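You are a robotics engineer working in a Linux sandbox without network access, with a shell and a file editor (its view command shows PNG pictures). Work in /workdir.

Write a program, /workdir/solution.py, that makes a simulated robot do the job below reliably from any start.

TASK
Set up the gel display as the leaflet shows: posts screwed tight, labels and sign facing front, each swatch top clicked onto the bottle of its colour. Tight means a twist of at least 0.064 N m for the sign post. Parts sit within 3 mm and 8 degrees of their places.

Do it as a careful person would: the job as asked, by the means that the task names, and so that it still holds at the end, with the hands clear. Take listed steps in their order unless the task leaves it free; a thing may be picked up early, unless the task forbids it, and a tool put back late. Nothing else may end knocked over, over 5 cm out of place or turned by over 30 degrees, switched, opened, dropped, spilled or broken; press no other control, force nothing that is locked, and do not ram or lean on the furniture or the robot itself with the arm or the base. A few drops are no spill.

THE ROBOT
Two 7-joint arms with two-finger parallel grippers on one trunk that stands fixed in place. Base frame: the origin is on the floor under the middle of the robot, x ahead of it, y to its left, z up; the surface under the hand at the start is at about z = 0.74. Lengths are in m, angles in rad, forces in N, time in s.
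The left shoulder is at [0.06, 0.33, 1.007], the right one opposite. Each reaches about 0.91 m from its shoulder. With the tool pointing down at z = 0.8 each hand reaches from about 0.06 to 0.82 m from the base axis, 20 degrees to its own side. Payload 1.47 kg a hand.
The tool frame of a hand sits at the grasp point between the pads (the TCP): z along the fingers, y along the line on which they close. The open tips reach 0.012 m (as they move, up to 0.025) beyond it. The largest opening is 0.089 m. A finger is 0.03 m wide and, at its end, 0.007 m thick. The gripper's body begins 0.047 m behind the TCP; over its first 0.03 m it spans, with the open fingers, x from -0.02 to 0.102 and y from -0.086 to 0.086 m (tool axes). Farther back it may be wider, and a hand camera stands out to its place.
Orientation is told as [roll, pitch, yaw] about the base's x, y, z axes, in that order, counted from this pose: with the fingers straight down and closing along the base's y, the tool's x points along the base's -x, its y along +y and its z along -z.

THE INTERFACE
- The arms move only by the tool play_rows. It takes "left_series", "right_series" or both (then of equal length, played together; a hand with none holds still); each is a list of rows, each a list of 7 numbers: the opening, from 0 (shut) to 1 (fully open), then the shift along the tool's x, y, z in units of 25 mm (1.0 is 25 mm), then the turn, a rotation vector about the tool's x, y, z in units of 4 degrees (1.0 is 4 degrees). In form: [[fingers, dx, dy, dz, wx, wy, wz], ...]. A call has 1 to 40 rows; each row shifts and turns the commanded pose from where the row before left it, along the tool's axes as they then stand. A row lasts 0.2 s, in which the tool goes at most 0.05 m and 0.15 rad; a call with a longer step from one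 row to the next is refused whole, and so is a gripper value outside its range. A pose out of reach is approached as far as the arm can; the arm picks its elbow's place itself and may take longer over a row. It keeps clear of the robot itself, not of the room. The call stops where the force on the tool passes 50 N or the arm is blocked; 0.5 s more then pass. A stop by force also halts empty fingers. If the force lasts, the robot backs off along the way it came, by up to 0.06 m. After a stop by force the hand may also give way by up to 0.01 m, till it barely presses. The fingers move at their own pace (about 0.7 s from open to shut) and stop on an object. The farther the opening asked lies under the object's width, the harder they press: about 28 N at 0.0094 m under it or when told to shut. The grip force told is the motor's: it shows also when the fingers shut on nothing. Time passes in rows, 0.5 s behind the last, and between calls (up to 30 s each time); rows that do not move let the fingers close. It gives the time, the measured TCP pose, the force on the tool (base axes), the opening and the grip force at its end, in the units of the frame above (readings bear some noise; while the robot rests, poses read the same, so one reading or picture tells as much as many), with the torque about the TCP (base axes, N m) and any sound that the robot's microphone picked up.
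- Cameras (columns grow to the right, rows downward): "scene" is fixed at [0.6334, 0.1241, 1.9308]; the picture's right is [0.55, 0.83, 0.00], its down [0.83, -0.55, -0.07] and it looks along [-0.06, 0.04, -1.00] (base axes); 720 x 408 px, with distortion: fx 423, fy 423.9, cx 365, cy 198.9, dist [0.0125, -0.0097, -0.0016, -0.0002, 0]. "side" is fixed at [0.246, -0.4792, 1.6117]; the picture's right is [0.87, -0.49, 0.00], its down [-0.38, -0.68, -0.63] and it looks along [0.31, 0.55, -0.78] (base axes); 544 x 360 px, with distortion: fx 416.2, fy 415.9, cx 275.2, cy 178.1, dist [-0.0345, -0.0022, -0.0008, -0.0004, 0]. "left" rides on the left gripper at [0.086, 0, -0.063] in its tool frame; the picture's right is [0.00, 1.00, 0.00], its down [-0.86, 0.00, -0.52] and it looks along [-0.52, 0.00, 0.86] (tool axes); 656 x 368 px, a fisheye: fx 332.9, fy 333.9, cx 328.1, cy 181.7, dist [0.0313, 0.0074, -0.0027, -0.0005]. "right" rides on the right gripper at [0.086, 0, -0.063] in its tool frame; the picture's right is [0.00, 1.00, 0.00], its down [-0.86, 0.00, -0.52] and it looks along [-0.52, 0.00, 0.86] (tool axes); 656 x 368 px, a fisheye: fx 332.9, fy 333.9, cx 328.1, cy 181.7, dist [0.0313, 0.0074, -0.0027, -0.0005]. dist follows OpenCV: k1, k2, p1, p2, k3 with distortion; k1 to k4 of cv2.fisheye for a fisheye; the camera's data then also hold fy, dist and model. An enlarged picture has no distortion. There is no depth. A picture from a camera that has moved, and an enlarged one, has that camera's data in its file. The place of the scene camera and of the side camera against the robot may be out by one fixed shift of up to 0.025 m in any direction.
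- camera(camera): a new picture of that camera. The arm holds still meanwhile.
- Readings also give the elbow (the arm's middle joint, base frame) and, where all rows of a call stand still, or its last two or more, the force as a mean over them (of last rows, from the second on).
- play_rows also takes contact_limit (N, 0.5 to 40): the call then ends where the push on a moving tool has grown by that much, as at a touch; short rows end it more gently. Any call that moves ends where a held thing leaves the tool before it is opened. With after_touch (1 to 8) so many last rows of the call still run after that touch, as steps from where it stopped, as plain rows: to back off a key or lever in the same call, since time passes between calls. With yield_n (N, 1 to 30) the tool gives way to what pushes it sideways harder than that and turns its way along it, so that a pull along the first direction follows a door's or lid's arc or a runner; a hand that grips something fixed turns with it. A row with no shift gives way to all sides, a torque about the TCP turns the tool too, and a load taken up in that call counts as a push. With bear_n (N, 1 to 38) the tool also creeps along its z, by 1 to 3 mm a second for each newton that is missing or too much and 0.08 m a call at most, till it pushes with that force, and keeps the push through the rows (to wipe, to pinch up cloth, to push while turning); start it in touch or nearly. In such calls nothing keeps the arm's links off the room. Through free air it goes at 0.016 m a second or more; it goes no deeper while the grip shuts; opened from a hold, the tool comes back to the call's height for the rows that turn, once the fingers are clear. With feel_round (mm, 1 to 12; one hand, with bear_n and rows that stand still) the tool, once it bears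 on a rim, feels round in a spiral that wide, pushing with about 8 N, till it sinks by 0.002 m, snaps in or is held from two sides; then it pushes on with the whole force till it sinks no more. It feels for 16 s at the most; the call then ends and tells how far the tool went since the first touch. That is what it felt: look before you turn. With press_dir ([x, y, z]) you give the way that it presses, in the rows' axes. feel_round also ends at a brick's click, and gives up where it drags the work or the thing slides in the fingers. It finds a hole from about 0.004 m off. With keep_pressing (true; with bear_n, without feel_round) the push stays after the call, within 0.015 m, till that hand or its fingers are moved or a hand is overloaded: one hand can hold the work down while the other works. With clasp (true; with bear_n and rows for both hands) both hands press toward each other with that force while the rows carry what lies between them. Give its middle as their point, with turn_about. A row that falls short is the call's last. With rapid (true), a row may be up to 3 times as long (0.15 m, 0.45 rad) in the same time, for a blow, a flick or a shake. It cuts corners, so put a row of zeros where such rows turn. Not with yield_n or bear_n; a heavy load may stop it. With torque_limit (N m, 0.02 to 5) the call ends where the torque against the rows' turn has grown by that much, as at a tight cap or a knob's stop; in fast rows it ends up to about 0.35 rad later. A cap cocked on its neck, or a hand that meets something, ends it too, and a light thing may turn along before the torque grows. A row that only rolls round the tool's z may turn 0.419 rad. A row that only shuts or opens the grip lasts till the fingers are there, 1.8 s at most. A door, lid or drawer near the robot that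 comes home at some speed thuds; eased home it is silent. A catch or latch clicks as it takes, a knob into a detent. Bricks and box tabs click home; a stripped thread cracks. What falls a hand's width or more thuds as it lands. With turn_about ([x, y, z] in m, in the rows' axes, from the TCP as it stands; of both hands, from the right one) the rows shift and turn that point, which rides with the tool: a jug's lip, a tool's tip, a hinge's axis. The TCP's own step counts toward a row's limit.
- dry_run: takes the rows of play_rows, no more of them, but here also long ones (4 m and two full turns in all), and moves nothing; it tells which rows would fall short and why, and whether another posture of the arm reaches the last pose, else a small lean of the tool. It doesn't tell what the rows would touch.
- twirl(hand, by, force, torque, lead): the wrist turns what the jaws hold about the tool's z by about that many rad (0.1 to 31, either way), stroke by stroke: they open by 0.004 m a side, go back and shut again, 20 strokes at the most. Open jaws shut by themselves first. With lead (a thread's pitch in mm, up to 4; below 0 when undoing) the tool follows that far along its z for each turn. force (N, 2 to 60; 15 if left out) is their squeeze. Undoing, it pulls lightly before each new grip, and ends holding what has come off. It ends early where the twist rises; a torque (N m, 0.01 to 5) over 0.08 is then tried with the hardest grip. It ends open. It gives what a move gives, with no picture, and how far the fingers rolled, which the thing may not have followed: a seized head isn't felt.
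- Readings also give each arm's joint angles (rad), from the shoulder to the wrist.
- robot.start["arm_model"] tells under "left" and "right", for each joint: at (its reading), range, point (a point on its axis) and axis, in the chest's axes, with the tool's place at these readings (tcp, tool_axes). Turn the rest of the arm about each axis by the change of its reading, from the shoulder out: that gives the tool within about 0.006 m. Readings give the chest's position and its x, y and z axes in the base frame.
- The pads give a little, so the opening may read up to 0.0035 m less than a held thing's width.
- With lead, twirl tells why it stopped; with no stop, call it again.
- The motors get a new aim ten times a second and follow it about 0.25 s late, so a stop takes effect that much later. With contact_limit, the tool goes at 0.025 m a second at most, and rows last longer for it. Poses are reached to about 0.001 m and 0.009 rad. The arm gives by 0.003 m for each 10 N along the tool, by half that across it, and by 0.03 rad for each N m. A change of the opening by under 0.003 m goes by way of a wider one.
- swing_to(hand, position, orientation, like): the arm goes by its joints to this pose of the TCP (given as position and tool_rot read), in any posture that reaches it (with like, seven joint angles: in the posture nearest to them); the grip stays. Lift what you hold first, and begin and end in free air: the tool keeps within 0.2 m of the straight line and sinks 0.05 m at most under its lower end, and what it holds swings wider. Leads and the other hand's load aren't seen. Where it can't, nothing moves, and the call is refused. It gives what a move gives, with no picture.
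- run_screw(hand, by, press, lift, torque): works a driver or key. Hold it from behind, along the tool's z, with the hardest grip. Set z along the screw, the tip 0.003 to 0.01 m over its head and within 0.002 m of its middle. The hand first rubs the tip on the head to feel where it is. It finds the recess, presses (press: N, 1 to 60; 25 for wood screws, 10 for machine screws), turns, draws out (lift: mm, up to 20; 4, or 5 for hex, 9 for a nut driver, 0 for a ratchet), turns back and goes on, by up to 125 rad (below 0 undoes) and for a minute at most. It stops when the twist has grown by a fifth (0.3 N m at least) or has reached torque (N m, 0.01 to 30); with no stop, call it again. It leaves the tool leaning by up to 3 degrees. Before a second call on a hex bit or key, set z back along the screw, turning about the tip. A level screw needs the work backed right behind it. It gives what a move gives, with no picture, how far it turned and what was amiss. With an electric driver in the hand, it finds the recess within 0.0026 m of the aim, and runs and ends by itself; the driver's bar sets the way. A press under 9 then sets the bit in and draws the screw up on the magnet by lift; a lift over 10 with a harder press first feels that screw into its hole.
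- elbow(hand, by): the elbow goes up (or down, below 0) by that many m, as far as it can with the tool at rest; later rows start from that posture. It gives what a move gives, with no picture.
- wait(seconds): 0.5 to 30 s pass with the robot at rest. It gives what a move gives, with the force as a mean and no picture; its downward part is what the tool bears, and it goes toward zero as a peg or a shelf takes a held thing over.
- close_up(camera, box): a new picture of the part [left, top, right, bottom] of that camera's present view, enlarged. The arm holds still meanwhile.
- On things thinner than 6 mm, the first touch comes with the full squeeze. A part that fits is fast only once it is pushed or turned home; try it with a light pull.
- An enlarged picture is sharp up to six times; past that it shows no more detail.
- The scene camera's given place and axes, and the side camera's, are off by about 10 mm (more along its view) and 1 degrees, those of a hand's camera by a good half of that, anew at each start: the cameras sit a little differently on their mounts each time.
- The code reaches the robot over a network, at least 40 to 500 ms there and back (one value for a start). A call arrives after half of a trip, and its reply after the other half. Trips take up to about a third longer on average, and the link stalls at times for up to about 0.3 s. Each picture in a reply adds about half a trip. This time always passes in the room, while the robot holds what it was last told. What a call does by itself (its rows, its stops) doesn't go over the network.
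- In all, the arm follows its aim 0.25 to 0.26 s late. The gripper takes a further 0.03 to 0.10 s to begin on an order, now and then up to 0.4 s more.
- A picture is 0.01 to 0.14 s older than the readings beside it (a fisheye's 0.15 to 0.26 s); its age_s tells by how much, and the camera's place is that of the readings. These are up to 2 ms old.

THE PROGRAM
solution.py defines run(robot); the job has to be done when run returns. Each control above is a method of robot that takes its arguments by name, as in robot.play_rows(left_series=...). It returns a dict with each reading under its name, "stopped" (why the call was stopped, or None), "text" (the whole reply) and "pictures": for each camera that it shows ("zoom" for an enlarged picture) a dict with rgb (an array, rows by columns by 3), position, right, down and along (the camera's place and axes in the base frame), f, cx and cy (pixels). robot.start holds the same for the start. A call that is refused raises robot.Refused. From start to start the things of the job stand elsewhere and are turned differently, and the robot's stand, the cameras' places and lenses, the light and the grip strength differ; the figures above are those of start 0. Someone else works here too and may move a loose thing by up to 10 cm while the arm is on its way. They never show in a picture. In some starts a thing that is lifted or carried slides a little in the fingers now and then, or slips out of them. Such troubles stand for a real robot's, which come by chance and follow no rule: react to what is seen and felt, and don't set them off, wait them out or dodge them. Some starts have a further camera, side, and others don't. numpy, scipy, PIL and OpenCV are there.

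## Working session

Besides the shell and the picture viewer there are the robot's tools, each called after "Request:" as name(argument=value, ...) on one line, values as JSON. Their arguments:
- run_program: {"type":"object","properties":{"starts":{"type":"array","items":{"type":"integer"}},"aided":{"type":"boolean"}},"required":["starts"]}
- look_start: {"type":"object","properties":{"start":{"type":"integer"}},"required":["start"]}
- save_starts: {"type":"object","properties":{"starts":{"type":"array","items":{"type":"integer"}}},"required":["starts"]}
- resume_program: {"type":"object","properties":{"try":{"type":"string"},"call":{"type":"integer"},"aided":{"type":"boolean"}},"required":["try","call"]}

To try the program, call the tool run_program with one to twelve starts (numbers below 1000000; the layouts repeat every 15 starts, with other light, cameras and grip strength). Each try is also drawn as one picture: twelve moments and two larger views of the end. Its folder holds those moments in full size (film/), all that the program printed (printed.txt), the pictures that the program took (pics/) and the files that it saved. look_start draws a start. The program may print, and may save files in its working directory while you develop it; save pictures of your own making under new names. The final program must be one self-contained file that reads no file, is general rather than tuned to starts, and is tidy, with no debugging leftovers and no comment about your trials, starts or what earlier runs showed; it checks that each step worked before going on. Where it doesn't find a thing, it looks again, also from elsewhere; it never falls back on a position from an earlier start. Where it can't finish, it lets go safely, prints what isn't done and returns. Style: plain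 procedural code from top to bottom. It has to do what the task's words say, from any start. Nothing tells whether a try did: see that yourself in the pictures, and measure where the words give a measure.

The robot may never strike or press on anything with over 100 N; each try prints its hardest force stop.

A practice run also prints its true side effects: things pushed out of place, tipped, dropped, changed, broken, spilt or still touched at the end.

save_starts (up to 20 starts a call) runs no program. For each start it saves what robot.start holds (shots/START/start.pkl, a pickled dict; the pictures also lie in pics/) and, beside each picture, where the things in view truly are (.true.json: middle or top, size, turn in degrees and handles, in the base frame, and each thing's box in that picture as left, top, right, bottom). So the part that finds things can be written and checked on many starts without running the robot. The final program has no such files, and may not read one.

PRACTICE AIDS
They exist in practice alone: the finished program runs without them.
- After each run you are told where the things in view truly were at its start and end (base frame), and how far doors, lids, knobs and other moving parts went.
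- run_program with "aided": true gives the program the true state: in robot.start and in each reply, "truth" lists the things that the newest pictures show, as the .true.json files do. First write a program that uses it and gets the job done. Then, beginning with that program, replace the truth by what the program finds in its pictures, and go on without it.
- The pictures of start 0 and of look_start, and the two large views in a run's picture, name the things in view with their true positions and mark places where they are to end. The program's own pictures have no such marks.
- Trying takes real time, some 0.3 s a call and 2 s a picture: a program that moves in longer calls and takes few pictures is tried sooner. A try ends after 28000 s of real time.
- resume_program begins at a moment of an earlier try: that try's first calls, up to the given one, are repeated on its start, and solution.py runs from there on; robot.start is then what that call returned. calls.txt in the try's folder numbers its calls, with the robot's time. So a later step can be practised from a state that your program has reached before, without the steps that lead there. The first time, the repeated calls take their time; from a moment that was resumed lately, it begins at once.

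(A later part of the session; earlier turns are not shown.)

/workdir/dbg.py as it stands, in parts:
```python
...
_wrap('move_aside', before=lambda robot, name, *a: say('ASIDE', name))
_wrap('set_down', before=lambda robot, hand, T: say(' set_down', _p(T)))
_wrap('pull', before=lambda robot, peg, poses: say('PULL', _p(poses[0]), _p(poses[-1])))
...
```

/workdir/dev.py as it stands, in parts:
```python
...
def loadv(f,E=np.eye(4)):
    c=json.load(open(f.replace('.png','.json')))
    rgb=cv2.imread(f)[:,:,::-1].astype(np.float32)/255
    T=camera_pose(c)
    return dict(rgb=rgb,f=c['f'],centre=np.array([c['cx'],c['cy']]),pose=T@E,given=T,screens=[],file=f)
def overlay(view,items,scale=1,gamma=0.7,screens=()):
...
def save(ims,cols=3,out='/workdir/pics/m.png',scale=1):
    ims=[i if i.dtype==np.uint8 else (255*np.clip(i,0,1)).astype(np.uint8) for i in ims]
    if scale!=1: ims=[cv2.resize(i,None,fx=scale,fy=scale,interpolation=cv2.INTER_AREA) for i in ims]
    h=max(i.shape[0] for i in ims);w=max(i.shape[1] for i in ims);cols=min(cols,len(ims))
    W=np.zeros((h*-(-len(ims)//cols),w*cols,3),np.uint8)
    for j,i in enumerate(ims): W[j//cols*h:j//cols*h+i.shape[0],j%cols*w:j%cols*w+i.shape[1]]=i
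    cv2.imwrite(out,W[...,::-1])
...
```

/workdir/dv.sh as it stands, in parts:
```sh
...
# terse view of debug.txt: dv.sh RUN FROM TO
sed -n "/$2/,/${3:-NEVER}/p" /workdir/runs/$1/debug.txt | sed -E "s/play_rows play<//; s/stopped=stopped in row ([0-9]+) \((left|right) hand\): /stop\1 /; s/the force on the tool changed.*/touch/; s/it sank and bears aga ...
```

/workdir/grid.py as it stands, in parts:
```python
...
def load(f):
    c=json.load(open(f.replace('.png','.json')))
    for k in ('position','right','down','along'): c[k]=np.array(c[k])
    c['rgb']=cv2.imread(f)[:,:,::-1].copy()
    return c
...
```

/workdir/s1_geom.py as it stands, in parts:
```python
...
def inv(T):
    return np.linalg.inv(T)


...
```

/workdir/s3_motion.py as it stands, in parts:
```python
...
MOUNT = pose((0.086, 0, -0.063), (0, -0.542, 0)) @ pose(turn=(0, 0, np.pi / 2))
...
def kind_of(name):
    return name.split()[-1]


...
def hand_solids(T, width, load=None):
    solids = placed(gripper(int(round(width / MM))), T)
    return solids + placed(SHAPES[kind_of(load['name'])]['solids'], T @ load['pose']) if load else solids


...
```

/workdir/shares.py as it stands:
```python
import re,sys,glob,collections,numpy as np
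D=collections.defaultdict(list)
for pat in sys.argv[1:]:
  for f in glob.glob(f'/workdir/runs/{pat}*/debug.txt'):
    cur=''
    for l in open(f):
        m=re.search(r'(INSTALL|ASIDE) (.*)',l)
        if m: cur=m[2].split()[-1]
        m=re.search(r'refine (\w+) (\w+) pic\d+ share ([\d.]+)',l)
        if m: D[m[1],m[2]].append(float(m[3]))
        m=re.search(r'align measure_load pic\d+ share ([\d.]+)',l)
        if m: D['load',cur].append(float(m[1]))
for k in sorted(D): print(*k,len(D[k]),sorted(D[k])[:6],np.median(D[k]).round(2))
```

Request:
run_program(starts=[8,1,4,7,11,2], aided=true)

```text
start 8: the program ran to its end; ended at 1678 s after 593 calls; force stops 0; side effects: none; picture: runs/021_start8/film.png
truly, at the start (base frame, m): display plinth middle [0.664, -0.119, 0.757], turned -7.0 degrees; display sign middle [0.794, -0.427, 0.777], turned -100.0 degrees; display riser middle [0.908, 0.276, 0.761], turned -12.0 degrees; red gel bottle middle [0.792, 0.163, 0.776], turned -81.0 degrees; orange gel bottle middle [0.514, 0.155, 0.776], turned -97.0 degrees; yellow gel bottle middle [0.774, 0.11, 0.776], turned -72.0 degrees; green gel bottle middle [0.505, 0.249, 0.776], turned -39.0 degrees; teal gel bottle middle [0.662, 0.132, 0.776], turned -125.0 degrees; blue gel bottle middle [0.709, 0.069, 0.776], turned -135.0 degrees; purple gel bottle middle [0.633, 0.284, 0.776], turned -124.0 degrees; pink gel bottle middle [0.711, 0.346, 0.776], turned 82.0 degrees; sign post middle [0.747, -0.374, 0.829], turned -100.0 degrees; sign post middle [0.732, -0.462, 0.829], turned -100.0 degrees; red swatch top middle [0.487, -0.336, 0.758], turned -97.0 degrees; orange swatch top middle [0.667, -0.45, 0.758], turned -93.0 degrees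; yellow swatch top middle [0.667, -0.266, 0.758], turned -99.0 degrees
truly, at the end (base frame, m): display plinth middle [0.491, -0.016, 0.757], turned -10.0 degrees; display sign middle [0.501, 0.043, 0.94], turned -9.0 degrees; display riser middle [0.494, 0.001, 0.783], turned 171.0 degrees; red gel bottle middle [0.402, 0.015, 0.832], turned -9.0 degrees; orange gel bottle middle [0.462, 0.006, 0.832], turned -9.0 degrees; yellow gel bottle middle [0.524, -0.004, 0.832], turned -9.0 degrees; green gel bottle middle [0.586, -0.013, 0.832], turned -9.0 degrees; teal gel bottle middle [0.391, -0.047, 0.79], turned -9.0 degrees; blue gel bottle middle [0.452, -0.057, 0.79], turned -10.0 degrees; purple gel bottle middle [0.514, -0.068, 0.79], turned -9.0 degrees; pink gel bottle middle [0.575, -0.078, 0.79], turned -10.0 degrees; sign post middle [0.609, 0.026, 0.842], turned -60.0 degrees; sign post middle [0.392, 0.062, 0.842], turned -9.0 degrees; red swatch top middle [0.402, 0.015, 0.876], turned -10.0 degrees; orange swatch top middle [0.462, 0.006, 0.876], turned -10.0 degrees; yellow swatch top middle [0.524, -0.004, 0.876], turned -10.0 degrees
Setback: the riser has moved
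The display is set up.

start 1: the program ran to its end; ended at 1593 s after 498 calls; force stops 0; side effects: gel blue top is still touched; picture: runs/021_start1/film.png
truly, at the start (base frame, m): display plinth middle [0.68, 0.199, 0.757], turned 178.0 degrees; display sign middle [0.868, -0.134, 0.777], turned -82.0 degrees; display riser middle [0.844, 0.455, 0.761], turned -107.0 degrees; red gel bottle middle [0.74, 0.48, 0.776], turned -75.0 degrees; orange gel bottle middle [0.667, 0.383, 0.776], turned -98.0 degrees; yellow gel bottle middle [0.732, 0.328, 0.776], turned -91.0 degrees; green gel bottle middle [0.649, 0.559, 0.776], turned -87.0 degrees; teal gel bottle middle [0.558, 0.322, 0.776], turned -82.0 degrees; blue gel bottle middle [0.742, 0.386, 0.776], turned -12.0 degrees; purple gel bottle middle [0.567, 0.399, 0.776], turned 44.0 degrees; pink gel bottle middle [0.699, 0.582, 0.776], turned -100.0 degrees; sign post middle [0.806, -0.097, 0.829], turned -82.0 degrees; sign post middle [0.819, -0.186, 0.829], turned -82.0 degrees; red swatch top middle [0.597, -0.083, 0.758], turned -96.0 degrees; orange swatch top middle [0.59, -0.201, 0.758], turned 157.0 degrees; yellow swatch top middle [0.703, -0.016, 0.758], turned -112.0 degrees
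truly, at the end (base frame, m): display plinth middle [0.482, 0.025, 0.757], turned -162.0 degrees; display sign middle [0.868, -0.134, 0.777], turned -82.0 degrees; display riser middle [0.487, 0.008, 0.783], turned 18.0 degrees; red gel bottle middle [0.576, 0.035, 0.832], turned -163.0 degrees; orange gel bottle middle [0.517, 0.017, 0.832], turned -162.0 degrees; yellow gel bottle middle [0.457, -0.003, 0.832], turned -163.0 degrees; green gel bottle middle [0.399, -0.021, 0.832], turned -162.0 degrees; teal gel bottle middle [0.557, 0.097, 0.79], turned -163.0 degrees; blue gel bottle middle [0.497, 0.079, 0.79], turned -162.0 degrees; purple gel bottle middle [0.439, 0.059, 0.79], turned -162.0 degrees; pink gel bottle middle [0.38, 0.04, 0.79], turned -162.0 degrees; sign post middle [0.396, -0.066, 0.842], turned -65.0 degrees; sign post middle [0.605, 0.0, 0.842], turned -65.0 degrees; red swatch top middle [0.576, 0.035, 0.876], turned -162.0 degrees; orange swatch top middle [0.517, 0.017, 0.876], turned -162.0 degrees; yellow swatch top middle [0.457, -0.003, 0.876], turned -162.0 degrees
Setback: the riser has moved
Setback: the blue top has slid in the right hand
ERROR TypeError('<lambda>() takes 3 positional arguments but 4 were given')

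start 4: the program ran to its end; ended at 1705 s after 582 calls; force stops 0; side effects: none; picture: runs/021_start4/film.png
truly, at the start (base frame, m): display plinth middle [0.502, 0.064, 0.757], turned -169.0 degrees; display sign middle [0.806, -0.108, 0.777], turned -96.0 degrees; display riser middle [0.903, 0.511, 0.761], turned 127.0 degrees; red gel bottle middle [0.731, 0.468, 0.776], turned -102.0 degrees; orange gel bottle middle [0.479, 0.309, 0.776], turned -142.0 degrees; yellow gel bottle middle [0.818, 0.19, 0.776], turned -50.0 degrees; green gel bottle middle [0.511, 0.511, 0.776], turned -122.0 degrees; teal gel bottle middle [0.561, 0.332, 0.776], turned 168.0 degrees; blue gel bottle middle [0.684, 0.324, 0.776], turned -120.0 degrees; purple gel bottle middle [0.566, 0.392, 0.776], turned -81.0 degrees; pink gel bottle middle [0.565, 0.45, 0.776], turned -89.0 degrees; sign post middle [0.755, -0.057, 0.829], turned -96.0 degrees; sign post middle [0.746, -0.147, 0.829], turned -96.0 degrees; red swatch top middle [0.542, -0.231, 0.758], turned -157.0 degrees; orange swatch top middle [0.727, -0.281, 0.758], turned -75.0 degrees; yellow swatch top middle [0.69, -0.063, 0.758], turned -91.0 degrees
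truly, at the end (base frame, m): display plinth middle [0.469, 0.037, 0.757], turned -168.0 degrees; display sign middle [0.482, -0.022, 0.94], turned -168.0 degrees; display riser middle [0.473, 0.02, 0.783], turned 12.0 degrees; red gel bottle middle [0.563, 0.039, 0.832], turned -167.0 degrees; orange gel bottle middle [0.502, 0.027, 0.832], turned -168.0 degrees; yellow gel bottle middle [0.443, 0.014, 0.832], turned -169.0 degrees; green gel bottle middle [0.381, 0.0, 0.832], turned -168.0 degrees; teal gel bottle middle [0.551, 0.102, 0.79], turned -171.0 degrees; blue gel bottle middle [0.489, 0.088, 0.79], turned -168.0 degrees; purple gel bottle middle [0.429, 0.076, 0.79], turned -165.0 degrees; pink gel bottle middle [0.368, 0.063, 0.79], turned -164.0 degrees; sign post middle [0.59, 0.001, 0.842], turned -78.0 degrees; sign post middle [0.375, -0.045, 0.842], turned -80.0 degrees; red swatch top middle [0.563, 0.039, 0.876], turned -167.0 degrees; orange swatch top middle [0.502, 0.027, 0.876], turned -170.0 degrees; yellow swatch top middle [0.443, 0.014, 0.876], turned -168.0 degrees
The display is set up.

start 7: the program ran to its end; ended at 1578 s after 564 calls; force stops 0; side effects: none; picture: runs/021_start7/film.png
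truly, at the start (base frame, m): display plinth middle [0.533, 0.041, 0.757], turned 85.0 degrees; display sign middle [0.814, -0.228, 0.777], turned -92.0 degrees; display riser middle [0.799, 0.145, 0.761], turned 80.0 degrees; red gel bottle middle [0.555, 0.303, 0.776], turned -74.0 degrees; orange gel bottle middle [0.635, 0.291, 0.776], turned -118.0 degrees; yellow gel bottle middle [0.688, 0.111, 0.776], turned -54.0 degrees; green gel bottle middle [0.624, 0.453, 0.776], turned -99.0 degrees; teal gel bottle middle [0.608, 0.23, 0.776], turned -52.0 degrees; blue gel bottle middle [0.709, 0.258, 0.776], turned -108.0 degrees; purple gel bottle middle [0.555, 0.408, 0.776], turned 73.0 degrees; pink gel bottle middle [0.698, 0.371, 0.776], turned -168.0 degrees; sign post middle [0.759, -0.181, 0.829], turned -92.0 degrees; sign post middle [0.757, -0.271, 0.829], turned -92.0 degrees; red swatch top middle [0.508, -0.176, 0.758], turned -125.0 degrees; orange swatch top middle [0.693, -0.369, 0.758], turned -68.0 degrees; yellow swatch top middle [0.703, -0.091, 0.758], turned -91.0 degrees
truly, at the end (base frame, m): display plinth middle [0.498, 0.023, 0.757], turned 98.0 degrees; display sign middle [0.438, 0.015, 0.94], turned 98.0 degrees; display riser middle [0.481, 0.02, 0.783], turned 99.0 degrees; red gel bottle middle [0.494, -0.073, 0.832], turned 98.0 degrees; orange gel bottle middle [0.486, -0.011, 0.832], turned 98.0 degrees; yellow gel bottle middle [0.475, 0.05, 0.832], turned 99.0 degrees; green gel bottle middle [0.466, 0.112, 0.832], turned 98.0 degrees; teal gel bottle middle [0.557, -0.062, 0.79], turned 98.0 degrees; blue gel bottle middle [0.548, -0.001, 0.79], turned 98.0 degrees; purple gel bottle middle [0.539, 0.06, 0.79],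 turned 98.0 degrees; pink gel bottle middle [0.53, 0.121, 0.79], turned 98.0 degrees; sign post middle [0.422, 0.123, 0.842], turned -36.0 degrees; sign post middle [0.454, -0.095, 0.842], turned -80.0 degrees; red swatch top middle [0.494, -0.073, 0.876], turned 100.0 degrees; orange swatch top middle [0.486, -0.011, 0.876], turned 99.0 degrees; yellow swatch top middle [0.475, 0.05, 0.876], turned 100.0 degrees
Setback: the teal top is not where it was seen
The display is set up.

start 11: the program ran to its end; ended at 1781 s after 623 calls; force stops 0; side effects: none; picture: runs/021_start11/film.png
truly, at the start (base frame, m): display plinth middle [0.633, 0.15, 0.757], turned 90.0 degrees; display sign middle [0.805, -0.195, 0.777], turned -95.0 degrees; display riser middle [0.792, 0.54, 0.761], turned 82.0 degrees; red gel bottle middle [0.687, 0.441, 0.776], turned 47.0 degrees; orange gel bottle middle [0.468, 0.341, 0.776], turned -93.0 degrees; yellow gel bottle middle [0.75, 0.235, 0.776], turned -77.0 degrees; green gel bottle middle [0.538, 0.499, 0.776], turned -64.0 degrees; teal gel bottle middle [0.477, 0.262, 0.776], turned -82.0 degrees; blue gel bottle middle [0.582, 0.333, 0.776], turned -98.0 degrees; purple gel bottle middle [0.612, 0.442, 0.776], turned 95.0 degrees; pink gel bottle middle [0.58, 0.55, 0.776], turned -93.0 degrees; sign post middle [0.753, -0.146, 0.829], turned -95.0 degrees; sign post middle [0.746, -0.235, 0.829], turned -95.0 degrees; red swatch top middle [0.544, -0.095, 0.758], turned 128.0 degrees; orange swatch top middle [0.557, -0.211, 0.758], turned -69.0 degrees; yellow swatch top middle [0.752, 0.0, 0.758], turned -99.0 degrees
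truly, at the end (base frame, m): display plinth middle [0.437, 0.015, 0.757], turned 64.0 degrees; display sign middle [0.382, 0.04, 0.94], turned 64.0 degrees; display riser middle [0.42, 0.022, 0.783], turned -116.0 degrees; red gel bottle middle [0.379, -0.061, 0.832], turned 65.0 degrees; orange gel bottle middle [0.406, -0.006, 0.832], turned 64.0 degrees; yellow gel bottle middle [0.435, 0.051, 0.832], turned 64.0 degrees; green gel bottle middle [0.462, 0.105, 0.832], turned 64.0 degrees; teal gel bottle middle [0.437, -0.089, 0.79], turned 64.0 degrees; blue gel bottle middle [0.464, -0.033, 0.79], turned 64.0 degrees; purple gel bottle middle [0.492, 0.022, 0.79], turned 65.0 degrees; pink gel bottle middle [0.519, 0.079, 0.79], turned 65.0 degrees; sign post middle [0.43, 0.14, 0.842], turned -73.0 degrees; sign post middle [0.334, -0.058, 0.842], turned -73.0 degrees; red swatch top middle [0.379, -0.061, 0.876], turned 64.0 degrees; orange swatch top middle [0.406, -0.006, 0.876], turned 67.0 degrees; yellow swatch top middle [0.435, 0.051, 0.876], turned 66.0 degrees
Setback: the teal top is not where it was seen
The display is set up.

start 2: the program ran to its end; ended at 1660 s after 571 calls; force stops 0; side effects: none; picture: runs/021_start2/film.png
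truly, at the start (base frame, m): display plinth middle [0.576, 0.031, 0.757], turned -16.0 degrees; display sign middle [0.799, -0.321, 0.777], turned -95.0 degrees; display riser middle [0.882, 0.39, 0.761], turned 151.0 degrees; red gel bottle middle [0.697, 0.377, 0.776], turned -65.0 degrees; orange gel bottle middle [0.552, 0.199, 0.776], turned -118.0 degrees; yellow gel bottle middle [0.774, 0.19, 0.776], turned 42.0 degrees; green gel bottle middle [0.618, 0.44, 0.776], turned -133.0 degrees; teal gel bottle middle [0.634, 0.277, 0.776], turned -78.0 degrees; blue gel bottle middle [0.703, 0.265, 0.776], turned -88.0 degrees; purple gel bottle middle [0.515, 0.258, 0.776], turned -147.0 degrees; pink gel bottle middle [0.639, 0.354, 0.776], turned -118.0 degrees; sign post middle [0.747, -0.271, 0.829], turned -95.0 degrees; sign post middle [0.739, -0.361, 0.829], turned -95.0 degrees; red swatch top middle [0.528, -0.292, 0.758], turned -168.0 degrees; orange swatch top middle [0.595, -0.273, 0.758], turned -84.0 degrees; yellow swatch top middle [0.659, -0.142, 0.758], turned -88.0 degrees
truly, at the end (base frame, m): display plinth middle [0.464, 0.029, 0.757], turned -14.0 degrees; display sign middle [0.48, 0.088, 0.94], turned -14.0 degrees; display riser middle [0.468, 0.046, 0.783], turned -14.0 degrees; red gel bottle middle [0.378, 0.067, 0.832], turned -13.0 degrees; orange gel bottle middle [0.439, 0.053, 0.832], turned -13.0 degrees; yellow gel bottle middle [0.498, 0.038, 0.832], turned -13.0 degrees; green gel bottle middle [0.559, 0.024, 0.832], turned -13.0 degrees; teal gel bottle middle [0.363, 0.005, 0.79], turned -14.0 degrees; blue gel bottle middle [0.422, -0.009, 0.79], turned -14.0 degrees; purple gel bottle middle [0.483, -0.024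, 0.79], turned -13.0 degrees; pink gel bottle middle [0.543, -0.038, 0.79], turned -14.0 degrees; sign post middle [0.586, 0.061, 0.842], turned -58.0 degrees; sign post middle [0.372, 0.114, 0.842], turned -13.0 degrees; red swatch top middle [0.378, 0.067, 0.876], turned -14.0 degrees; orange swatch top middle [0.439, 0.053, 0.876], turned -11.0 degrees; yellow swatch top middle [0.498, 0.038, 0.876], turned -14.0 degrees
Setback: the riser has moved
The display is set up.
```

```bash
cd /workdir; cp solution.py old/sol_021.py; for s in 8 1 7 11 2; do echo == $s; grep -B4 SETBACK runs/021_start$s/debug.txt | sed -E "s/play_rows play<//; s/ +/ /g" | cut -c1-170; done; tail -12 runs/021_start1/debug.txt | cut -c1-150; python3 shares.py 021
```

```text
== 8
 157 595.1 refine inspect riser pic46 share 1.00 d [-0. -0. 0.] 0.0
 157 595.1 inspected riser (399.6 279.4 740.0 y60.1 l0.0) true (400 279 740 y-120 l0)
 157 595.1 close_on left riser cost 0 roll -1.20
 160 604.9 refine close_on riser pic47 share 0.24 d [ 1.6 -5.6 0. ] 0.5
 160 604.9 SETBACK the riser has moved close_on<pick_up<install<work
== 1
 164 658.5 inspected riser (428.2 278.7 740.0 y120.3 l0.0) true (429 280 740 y-60 l0)
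 164 658.5 close_on left riser cost 0 roll 0.90
 166 662.6 elbow travel<close_on<pick_up {'by': 0.3} z 0.9063 F [0.0, 0.0, -0.7] w 0.0662 [ 1. -0.3 -0.6 2.5 -0.2 0.9 -1.9]
 168 668.1 refine close_on riser pic47 share 0.07 d [ 2.1 -4. 0. ] 0.8
 168 668.1 SETBACK the riser has moved close_on<pick_up<install<work
--
 488 1566.5 refine close_on top pic129 share 0.96 d [-0. 0.5 0. ] 0.0
 489 1570.5 close_on<pick_up {'contact_limit': 5} z 0.7682 F [-0.2, 0.0, 0.1] w 0.0397
 490 1572.3 width 0.0239 err [1.1 1.1 0.5] lag [-1.5 0.4 -0.5] [-0.1 -0. -0.9]
 495 1586.8 load pic130 share 0.42 d [-0.6 2. 7.8] 2.6 off 3.0 14.4 3.1
 495 1586.8 SETBACK the blue top has slid in the right hand measure_load<seat<install<work
== 7
 429 1220.1 refine confirm bottle pic112 share 0.88 d [-0.2 -0.2 0. ] 0.3
 429 1220.1 done pink bottle (529.4 120.8 754.0 y98.2 l0.0) true (530 121 754 y98 l0)
 429 1220.1 INSTALL teal top
 433 1239.5 refine inspect top pic113 share 0.02 d [ 3.4 -0.2 0. ] 0.0
 433 1239.5 SETBACK the teal top is not where it was seen inspect<install<work
== 11
 488 1428.5 done pink bottle (518.6 78.4 754.0 y64.0 l0.0) true (519 79 754 y64 l0)
 488 1428.5 INSTALL teal top
 491 1440.4 elbow travel<look_at<inspect {'by': 0.3} z 1.0208 F [-0.9, 0.2, -0.1] w 0.0399 [-0.6 -0.7 -0.2 2.5 -0.1 1.4 0.2]
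 494 1450.5 refine inspect top pic121 share 0.00 d [4. 0.2 0. ] 0.0
 494 1450.5 SETBACK the teal top is not where it was seen inspect<install<work
== 2
 144 560.3 refine inspect riser pic42 share 1.00 d [-0. -0. 0.] 0.0
 144 560.3 inspected riser (429.8 310.3 740.0 y59.9 l0.0) true (430 310 740 y60 l0)
 144 560.3 close_on left riser cost 0 roll -1.10
 147 569.8 refine close_on riser pic43 share 0.12 d [2.6 4.9 0. ] 2.1
 147 569.8 SETBACK the riser has moved close_on<pick_up<install<work
         ~~~~^^^^^^^^^^^^^
  File "solution.py", line 1557, in run
    free_hand(robot, hand)
    ~~~~~~~~~^^^^^^^^^^^^^
  File "solution.py", line 1531, in free_hand
    return set_down(robot, hand, T, 0.08)
  File "solution.py", line 1622, in _w
    if before: before(*a, **k)
               ~~~~~~^^^^^^^^^
TypeError: <lambda>() takes 3 positional arguments but 4 were given

 498 1593.1 cpu 61
audit bottle 40 [0.89, 0.89, 0.9, 0.9, 0.92, 0.92] 0.96
audit post 10 [0.95, 0.96, 0.98, 0.98, 0.98, 0.98] 0.98
audit riser 5 [0.91, 0.91, 0.94, 0.95, 0.95] 0.94
audit sign 5 [0.94, 0.98, 0.98, 0.99, 0.99] 0.98
audit top 40 [0.89, 0.9, 0.9, 0.9, 0.91, 0.91] 0.96
close_on bottle 50 [0.9, 0.9, 0.91, 0.91, 0.91, 0.92] 0.97
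close_on plinth 6 [0.95, 0.98, 0.98, 1.0, 1.0, 1.0] 0.99
close_on post 24 [0.76, 0.79, 0.84, 0.87, 0.88, 0.88] 0.94
close_on riser 15 [0.07, 0.12, 0.24, 0.95, 1.0, 1.0] 1.0
close_on sign 5 [0.98, 0.99, 0.99, 0.99, 1.0] 0.99
close_on top 50 [0.69, 0.83, 0.83, 0.85, 0.85, 0.86] 0.94
confirm bottle 48 [0.84, 0.85, 0.86, 0.88, 0.88, 0.91] 0.97
confirm post 12 [0.66, 0.84, 0.89, 0.9, 0.9, 0.91] 0.91
confirm riser 6 [0.97, 0.99, 1.0, 1.0, 1.0, 1.0] 1.0
confirm sign 5 [0.92, 0.99, 1.0, 1.0, 1.0] 1.0
confirm top 45 [0.83, 0.85, 0.85, 0.85, 0.85, 0.86] 0.9
inspect bottle 123 [0.82, 0.82, 0.82, 0.83, 0.83, 0.84] 0.99
inspect post 48 [0.96, 0.96, 0.96, 0.96, 0.97, 0.97] 0.98
inspect riser 30 [0.99, 0.99, 0.99, 0.99, 0.99, 0.99] 1.0
inspect sign 10 [0.97, 0.97, 0.98, 0.99, 0.99, 0.99] 0.99
inspect top 154 [0.0, 0.02, 0.49, 0.53, 0.61, 0.61] 0.74
seat bottle 45 [0.88, 0.89, 0.93, 0.94, 0.95, 0.95] 0.99
seat plinth 47 [0.85, 0.87, 0.89, 0.91, 0.92, 0.93] 0.98
seat riser 25 [0.81, 0.88, 0.88, 0.92, 0.93, 0.93] 0.96
sight_plinth plinth 18 [0.98, 0.98, 0.98, 0.98, 0.99, 0.99] 0.99
survey plinth 11 [0.99, 1.0, 1.0, 1.0, 1.0, 1.0] 1.0
```

```bash
cd /workdir; sed -i "s/before=lambda robot, hand, T: say(' set_down'/before=lambda robot, hand, T, *a: say(' set_down'/" dbg.py; cat >> dev.py <<'EOF'

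def crop(d,k,box=None,size=400,all=False):
    d='/workdir/runs/'+d
    L=pickle.load(open(d+'/log.pkl','rb'));fs=sorted(glob.glob(d+'/pics/*zoom.png'),key=lambda f:int(os.path.basename(f).split('_')[0]))
    l=L[k-1];v=loadv(fs[k-1]);a=l['arms'][l['camera']];v['pose']=v['given']@a['error'];v['screens']=hand_solids(v['given']@inv(MOUNT),a['width'])[2:]
    im=overlay(v,[(kind_of(n),T) for n,T in l['parts'].items()] if all else l['fits'],scale=1)
    if box: im=im[box[1]:box[3],box[0]:box[2]]
    im=cv2.resize(im,(size,size),interpolation=cv2.INTER_AREA if not box else cv2.INTER_CUBIC);cv2.putText(im,f"{d.split('start')[-1]}: {k}",(5,20),0,.6,(255,255,0),2);return im
def truths(d,name,ks):
    L=pickle.load(open('/workdir/runs/'+d+'/log.pkl','rb'))
    for k in ks: t=L[k-1]['truth'].get(name,{});print(d,k,L[k-1]['camera'],t.get('centre'),t.get('yaw'),t.get('tilt'))
EOF
python3 - <<'EOF'
from dev import *
save([crop('021_start8',47),crop('021_start1',47),crop('021_start2',43),crop('021_start1',130),crop('021_start7',113),crop('021_start11',121)],3)
truths('021_start8','display riser',[46,47,48]);truths('021_start1','display riser',[46,47,48]);truths('021_start2','display riser',[42,43,44])
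EOF
for s in 7 11; do grep "inspected teal top" runs/021_start$s/debug.txt; python3 -c "
import pickle
L=pickle.load(open('runs/021_start$s/log.pkl','rb'));print(L[105]['parts']['teal top'][:3,3])"; done
```

```text
021_start8 46 left [0.4, 0.279, 0.761] -120.0 0
021_start8 47 left [0.456, 0.349, 0.761] -121.0 0
021_start8 48 scene [0.456, 0.349, 0.761] -121.0 0
021_start1 46 left [0.429, 0.28, 0.761] -60.0 0
021_start1 47 left [0.433, 0.332, 0.761] -59.0 0
021_start1 48 scene [0.433, 0.332, 0.761] -59.0 0
021_start2 42 left [0.43, 0.31, 0.761] 60.0 0
021_start2 43 left [0.455, 0.259, 0.761] 60.0 0
021_start2 44 scene [0.455, 0.259, 0.761] 60.0 0
 446 1271.3  inspected teal top (568.3 -290.2 740.0 y-53.4 l0.0) 
[ 0.577 -0.207  0.74 ]
 507 1483.9  inspected teal top (589.7 -96.6 740.0 y-38.2 l0.0) 
[ 0.617 -0.145  0.74 ]
```

View /workdir/pics/m.png

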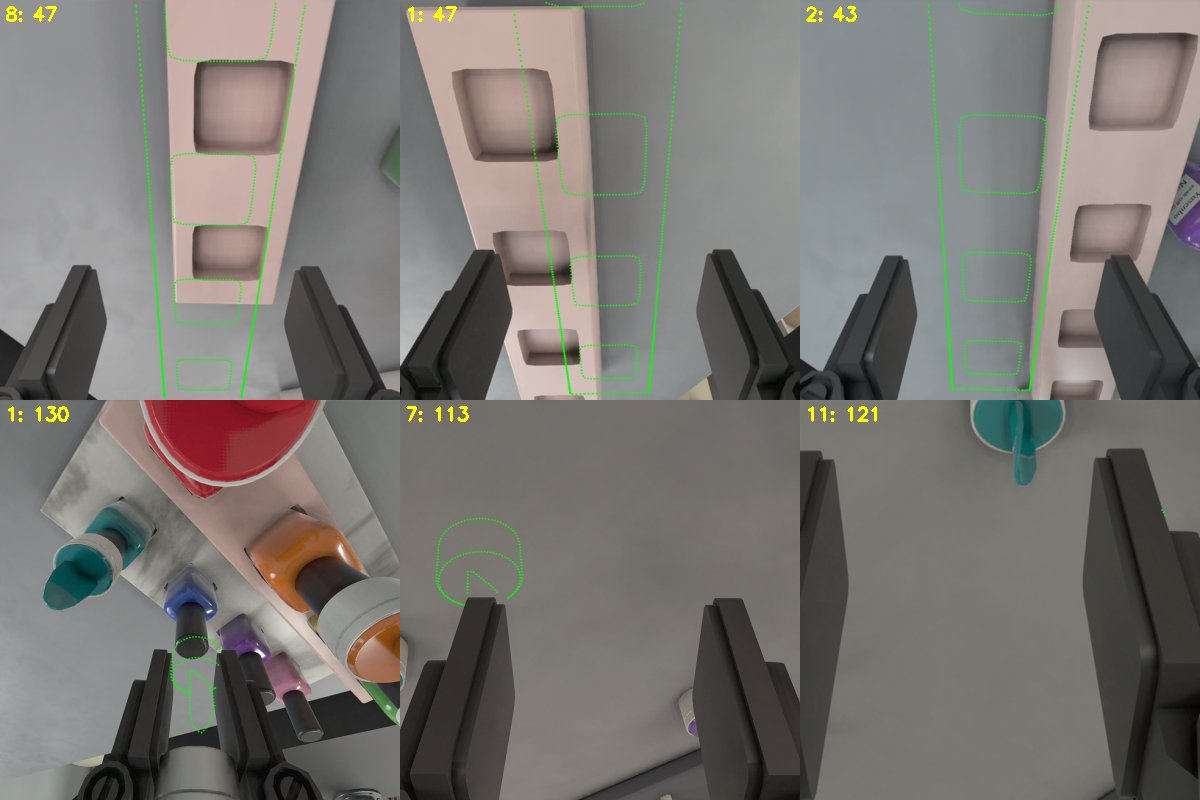

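```bash
cd /workdir; ls; wc -l s*.py dbg.py; cat build.sh; cat s1_geom.py
```

```text
ba.py
base.py
build.sh
dbg.py
debug.txt
dev.py
dv.sh
e1.py
e10.py
e11.py
e2.py
e3.py
e4.py
e5.py
e6.py
e7.py
e8.py
e9.py
grid.py
layouts.pkl
maps.py
meas.py
mock.py
mont.py
old
pics
pr.sh
pv.py
runs
s1_geom.py
s2_vision.py
s3_motion.py
s4_find.py
s5_job.py
shares.py
shots
solution.py
start0
t1.py
t10.py
t11.py
t12.py
t13.py
t14.py
t15.py
t16.py
t17.py
t18.py
t19.py
t2.py
t20.py
t21.py
t22.py
t23.py
t24.py
t3.py
t4.py
t5.py
t6.py
t7.py
t8.py
t9.py
x1.py
   199 s1_geom.py
   221 s2_vision.py
   306 s3_motion.py
   285 s4_find.py
   559 s5_job.py
    13 shares.py
  1670 solution.py
   100 dbg.py
  3353 total
#!/bin/bash
cd /workdir; cat s1_geom.py s2_vision.py s3_motion.py s4_find.py s5_job.py "$@" > solution.py; python3 -m pyflakes solution.py 2>/dev/null; python3 -c "import solution"
"""Sets up the gel display: posts, riser, back bottles and tops, front bottles and tops, sign.

Lengths are in m and angles in rad. A pose is a 4 x 4 matrix in the base frame. A part's own
frame has its origin in the middle of its foot, z up and its front toward -y.
"""
import functools
import itertools

import cv2
import numpy as np
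from scipy.optimize import linear_sum_assignment
from scipy.spatial import ConvexHull
from scipy.spatial.transform import Rotation

MM = 0.001
UP = np.array([0.0, 0.0, 1.0])
TABLE_Z = 0.74

# ---------------------------------------------------------------- poses


def pose(position=(0, 0, 0), turn=(0, 0, 0)):
    T = np.eye(4)
    T[:3, :3] = cv2.Rodrigues(np.array(turn, float))[0]
    T[:3, 3] = position
    return T


def standing(x, y, yaw=0.0, z=TABLE_Z):
    return pose((x, y, z), (0, 0, yaw))


def inv(T):
    return np.linalg.inv(T)


def apply(T, points):
    return np.asarray(points, float) @ T[:3, :3].T + T[:3, 3]


def shifted(T, by):
    return pose(by) @ T


def turn_of(T):
    return Rotation.from_matrix(T[:3, :3]).as_rotvec()


def yaw_of(T):
    return np.arctan2(T[1, 0], T[0, 0])


def lean_of(T):
    return np.arccos(np.clip(T[2, 2], -1, 1))


def apart(A, B):
    """The distance and the angle between two poses."""
    return norm(A[:3, 3] - B[:3, 3]), norm(turn_of(inv(A) @ B))


def norm(v):
    return np.linalg.norm(v, axis=-1)


def unit(v):
    return v / norm(v)[..., None]


def wrap(angle):
    return (angle + np.pi) % (2 * np.pi) - np.pi


# ---------------------------------------------------------------- shapes (given in mm)


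def oblong(a, b, z):
    """A level rectangle with half sides a and b."""
    return np.array([[a, b, z], [-a, b, z], [-a, -b, z], [a, -b, z]]) * MM


def ring(r, z, at=(0, 0), power=2):
    """A level circle or, with a higher power, a rounded square."""
    way = np.exp(1j * np.arange(32) * np.pi / 16)
    way *= r * (abs(way.real) ** power + abs(way.imag) ** power) ** (-1 / power)
    return np.c_[way.real + at[0], way.imag + at[1], np.full(32, z)] * MM


def panel(x0, x1, z0, z1, y):
    """An upright rectangle that faces the front."""
    return np.array([[x0, y, z0], [x1, y, z0], [x1, y, z1], [x0, y, z1]]) * MM


def nail():
    """A swatch nail: a shell bent round an upright axis, with its bulge toward the front."""
    levels = ((0.63, 13.4), (0.97, 17), (1.0, 25), (0.82, 30), (0.58, 33.5), (0.27, 36.4))
    return np.array([(r * np.sin(t), 6.7 - r * np.cos(t), z)
                     for half, z in levels for t in np.linspace(-half, half, 7) for r in (7.3, 8.5)]) * MM


def solid(paint, *rings):
    """A convex body round these points."""
    hull = ConvexHull(np.vstack(rings))
    corners = hull.points[hull.vertices]
    middle = (corners.max(0) + corners.min(0)) / 2
    return {'paint': paint, 'corners': corners, 'planes': np.unique(hull.equations.round(6), axis=0),
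            'middle': middle, 'radius': norm(corners - middle).max()}


def rod(paint, r, z0, z1, at=(0, 0)):
    return solid(paint, ring(r, z0, at), ring(r, z1, at))


def block(paint, x, y, z):
    return solid(paint, np.array(list(itertools.product(x, y, z))) * MM)


def placed(solids, T):
    """The solids, carried to a pose."""
    return [dict(body, corners=apply(T, body['corners']), planes=body['planes'] @ inv(T), middle=apply(T, body['middle']))
            for body in solids]


def gap(these, those, enough=0.03):
    """At least how far apart two sets of solids are; below zero where they overlap."""
    least = enough
    for a, b in itertools.product(these, those):
        apart = a['middle'] - b['middle']
        if apart @ apart < (a['radius'] + b['radius'] + max(least, 0)) ** 2:
            least = min(least, max((p['corners'] @ q['planes'][:, :3].T + q['planes'][:, 3]).min(0).max()
                                   for p, q in ((a, b), (b, a))))
    return least


def mark(paint, outline):
    """A flat outline on a face, counter-clockwise as seen from outside."""
    normal = np.cross(outline, np.roll(outline, -1, 0)).sum(0)
    return {'paint': paint, 'outline': outline, 'normal': unit(normal)}


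SLOTS_X = (-93, -31, 31, 93)
FRONT_Y, BACK_Y = -46, 18
PEGS = ((-62, BACK_Y), (62, BACK_Y))
STUDS = ((-110.2, 61.2), (110.2, 61.2))

# 'own' stands for the colour of a bottle or top.
SHAPES = {
    'leaflet': {
        'solids': [solid('cream', panel(-210, 210, 0, 1, 0), panel(-210, 210, 0, 262, 151.5))],
        'marks': []},
    'holder': {
        'solids': [block('slate', (-135, 135), (-45, 45), (0, 10))],
        'marks': []},
    'plinth': {
        'solids': [block('cream', (-140, 140), (-76, 76), (1, 21.8))]
        + [rod('brass', 4.6, 22, 33.5, at) for at in PEGS] + [rod('brass', 2.8, 22, 33, at) for at in STUDS],
        'marks': [mark('cream', oblong(140, 76, 21.8))]
        + [mark('shade', ring(15.6, 22, (x, FRONT_Y), 10)) for x in SLOTS_X]},
    'riser': {
        'solids': [block('rose', (-125, 125), (-24, 24), (1, 41.8))],
        'marks': [mark('rose', oblong(125, 23.9, 41.8))] + [mark('rose', ring(15.6, 42, (x, 0), 10)) for x in SLOTS_X]},
    'bottle': {
        'solids': [solid('own', *(ring(r, z, power=4.85) for r, z in
                                  ((13.8, 0), (15, 3), (15, 33.5), (14.2, 37.1), (12.5, 38.9)))),
                   solid('black', ring(8.87, 40.3), ring(8.87, 70.8), ring(7.8, 72))],
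        'marks': [mark('white', panel(-10, 10, 13.3, 31.7, -15.4))]},
    'top': {
        'solids': [rod('collar', 12, 0.3, 12.8), solid('own', nail())],
        'marks': [mark('own', ring(11.4, 13.4))]},
    'post': {
        'solids': [solid('brass', ring(6.8, 13.5), ring(6.8, 149.6), ring(6.4, 150.2)),
                   solid('shine', ring(6.4, 0), ring(6.9, 0.6), ring(6.9, 12.6)),
                   solid('shine', ring(2.85, 150.2), ring(2.85, 157.4), ring(1.8, 158.9))],
        'marks': [mark('shine', ring(6.8, 150.1))]},
    'sign': {
        'solids': [block('plum', (-127.9, 127.9), (-6.7, 6.7), (3, 54.6))],
        'marks': [mark('white', panel(-122.6, 122.6, 4.5, 50.4, -7.2))]},
}

# Ranges of hue (degrees), saturation and brightness, with the table's grey counted as 1.
PAINTS = {
    'red': ((-11, 8), (0.42, 1), (0.25, 9)),
    'orange': ((9, 31), (0.45, 1), (0.55, 9)),
    'yellow': ((42, 62), (0.42, 1), (0.7, 9)),
    'green': ((85, 140), (0.25, 1), (0.25, 9)),
    'teal': ((165, 200), (0.3, 1), (0.25, 9)),
    'blue': ((210, 245), (0.33, 1), (0.25, 9)),
    'purple': ((255, 295), (0.28, 1), (0.25, 9)),
    'pink': ((-38, -11), (0.2, 0.6), (0.75, 9)),
    'brass': ((27, 48), (0.27, 0.75), (0.3, 1.3)),
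    'shine': ((27, 48), (0.2, 0.75), (0.3, 9)),
    'rose': ((-3, 27), (0.12, 0.38), (0.7, 9)),
    'plum': ((-55, -8), (0.18, 0.7), (0.2, 0.9)),
    'slate': ((-60, 300), (0, 0.3), (0.25, 0.67)),
    'black': ((-60, 300), (0, 0.5), (0, 0.5)),
    'cream': ((10, 75), (0.025, 0.2), (1.2, 9)),
    'grey': ((-60, 300), (0, 0.15), (0.6, 9)),
    'white': ((-60, 300), (0, 0.25), (0.7, 9)),
}
```

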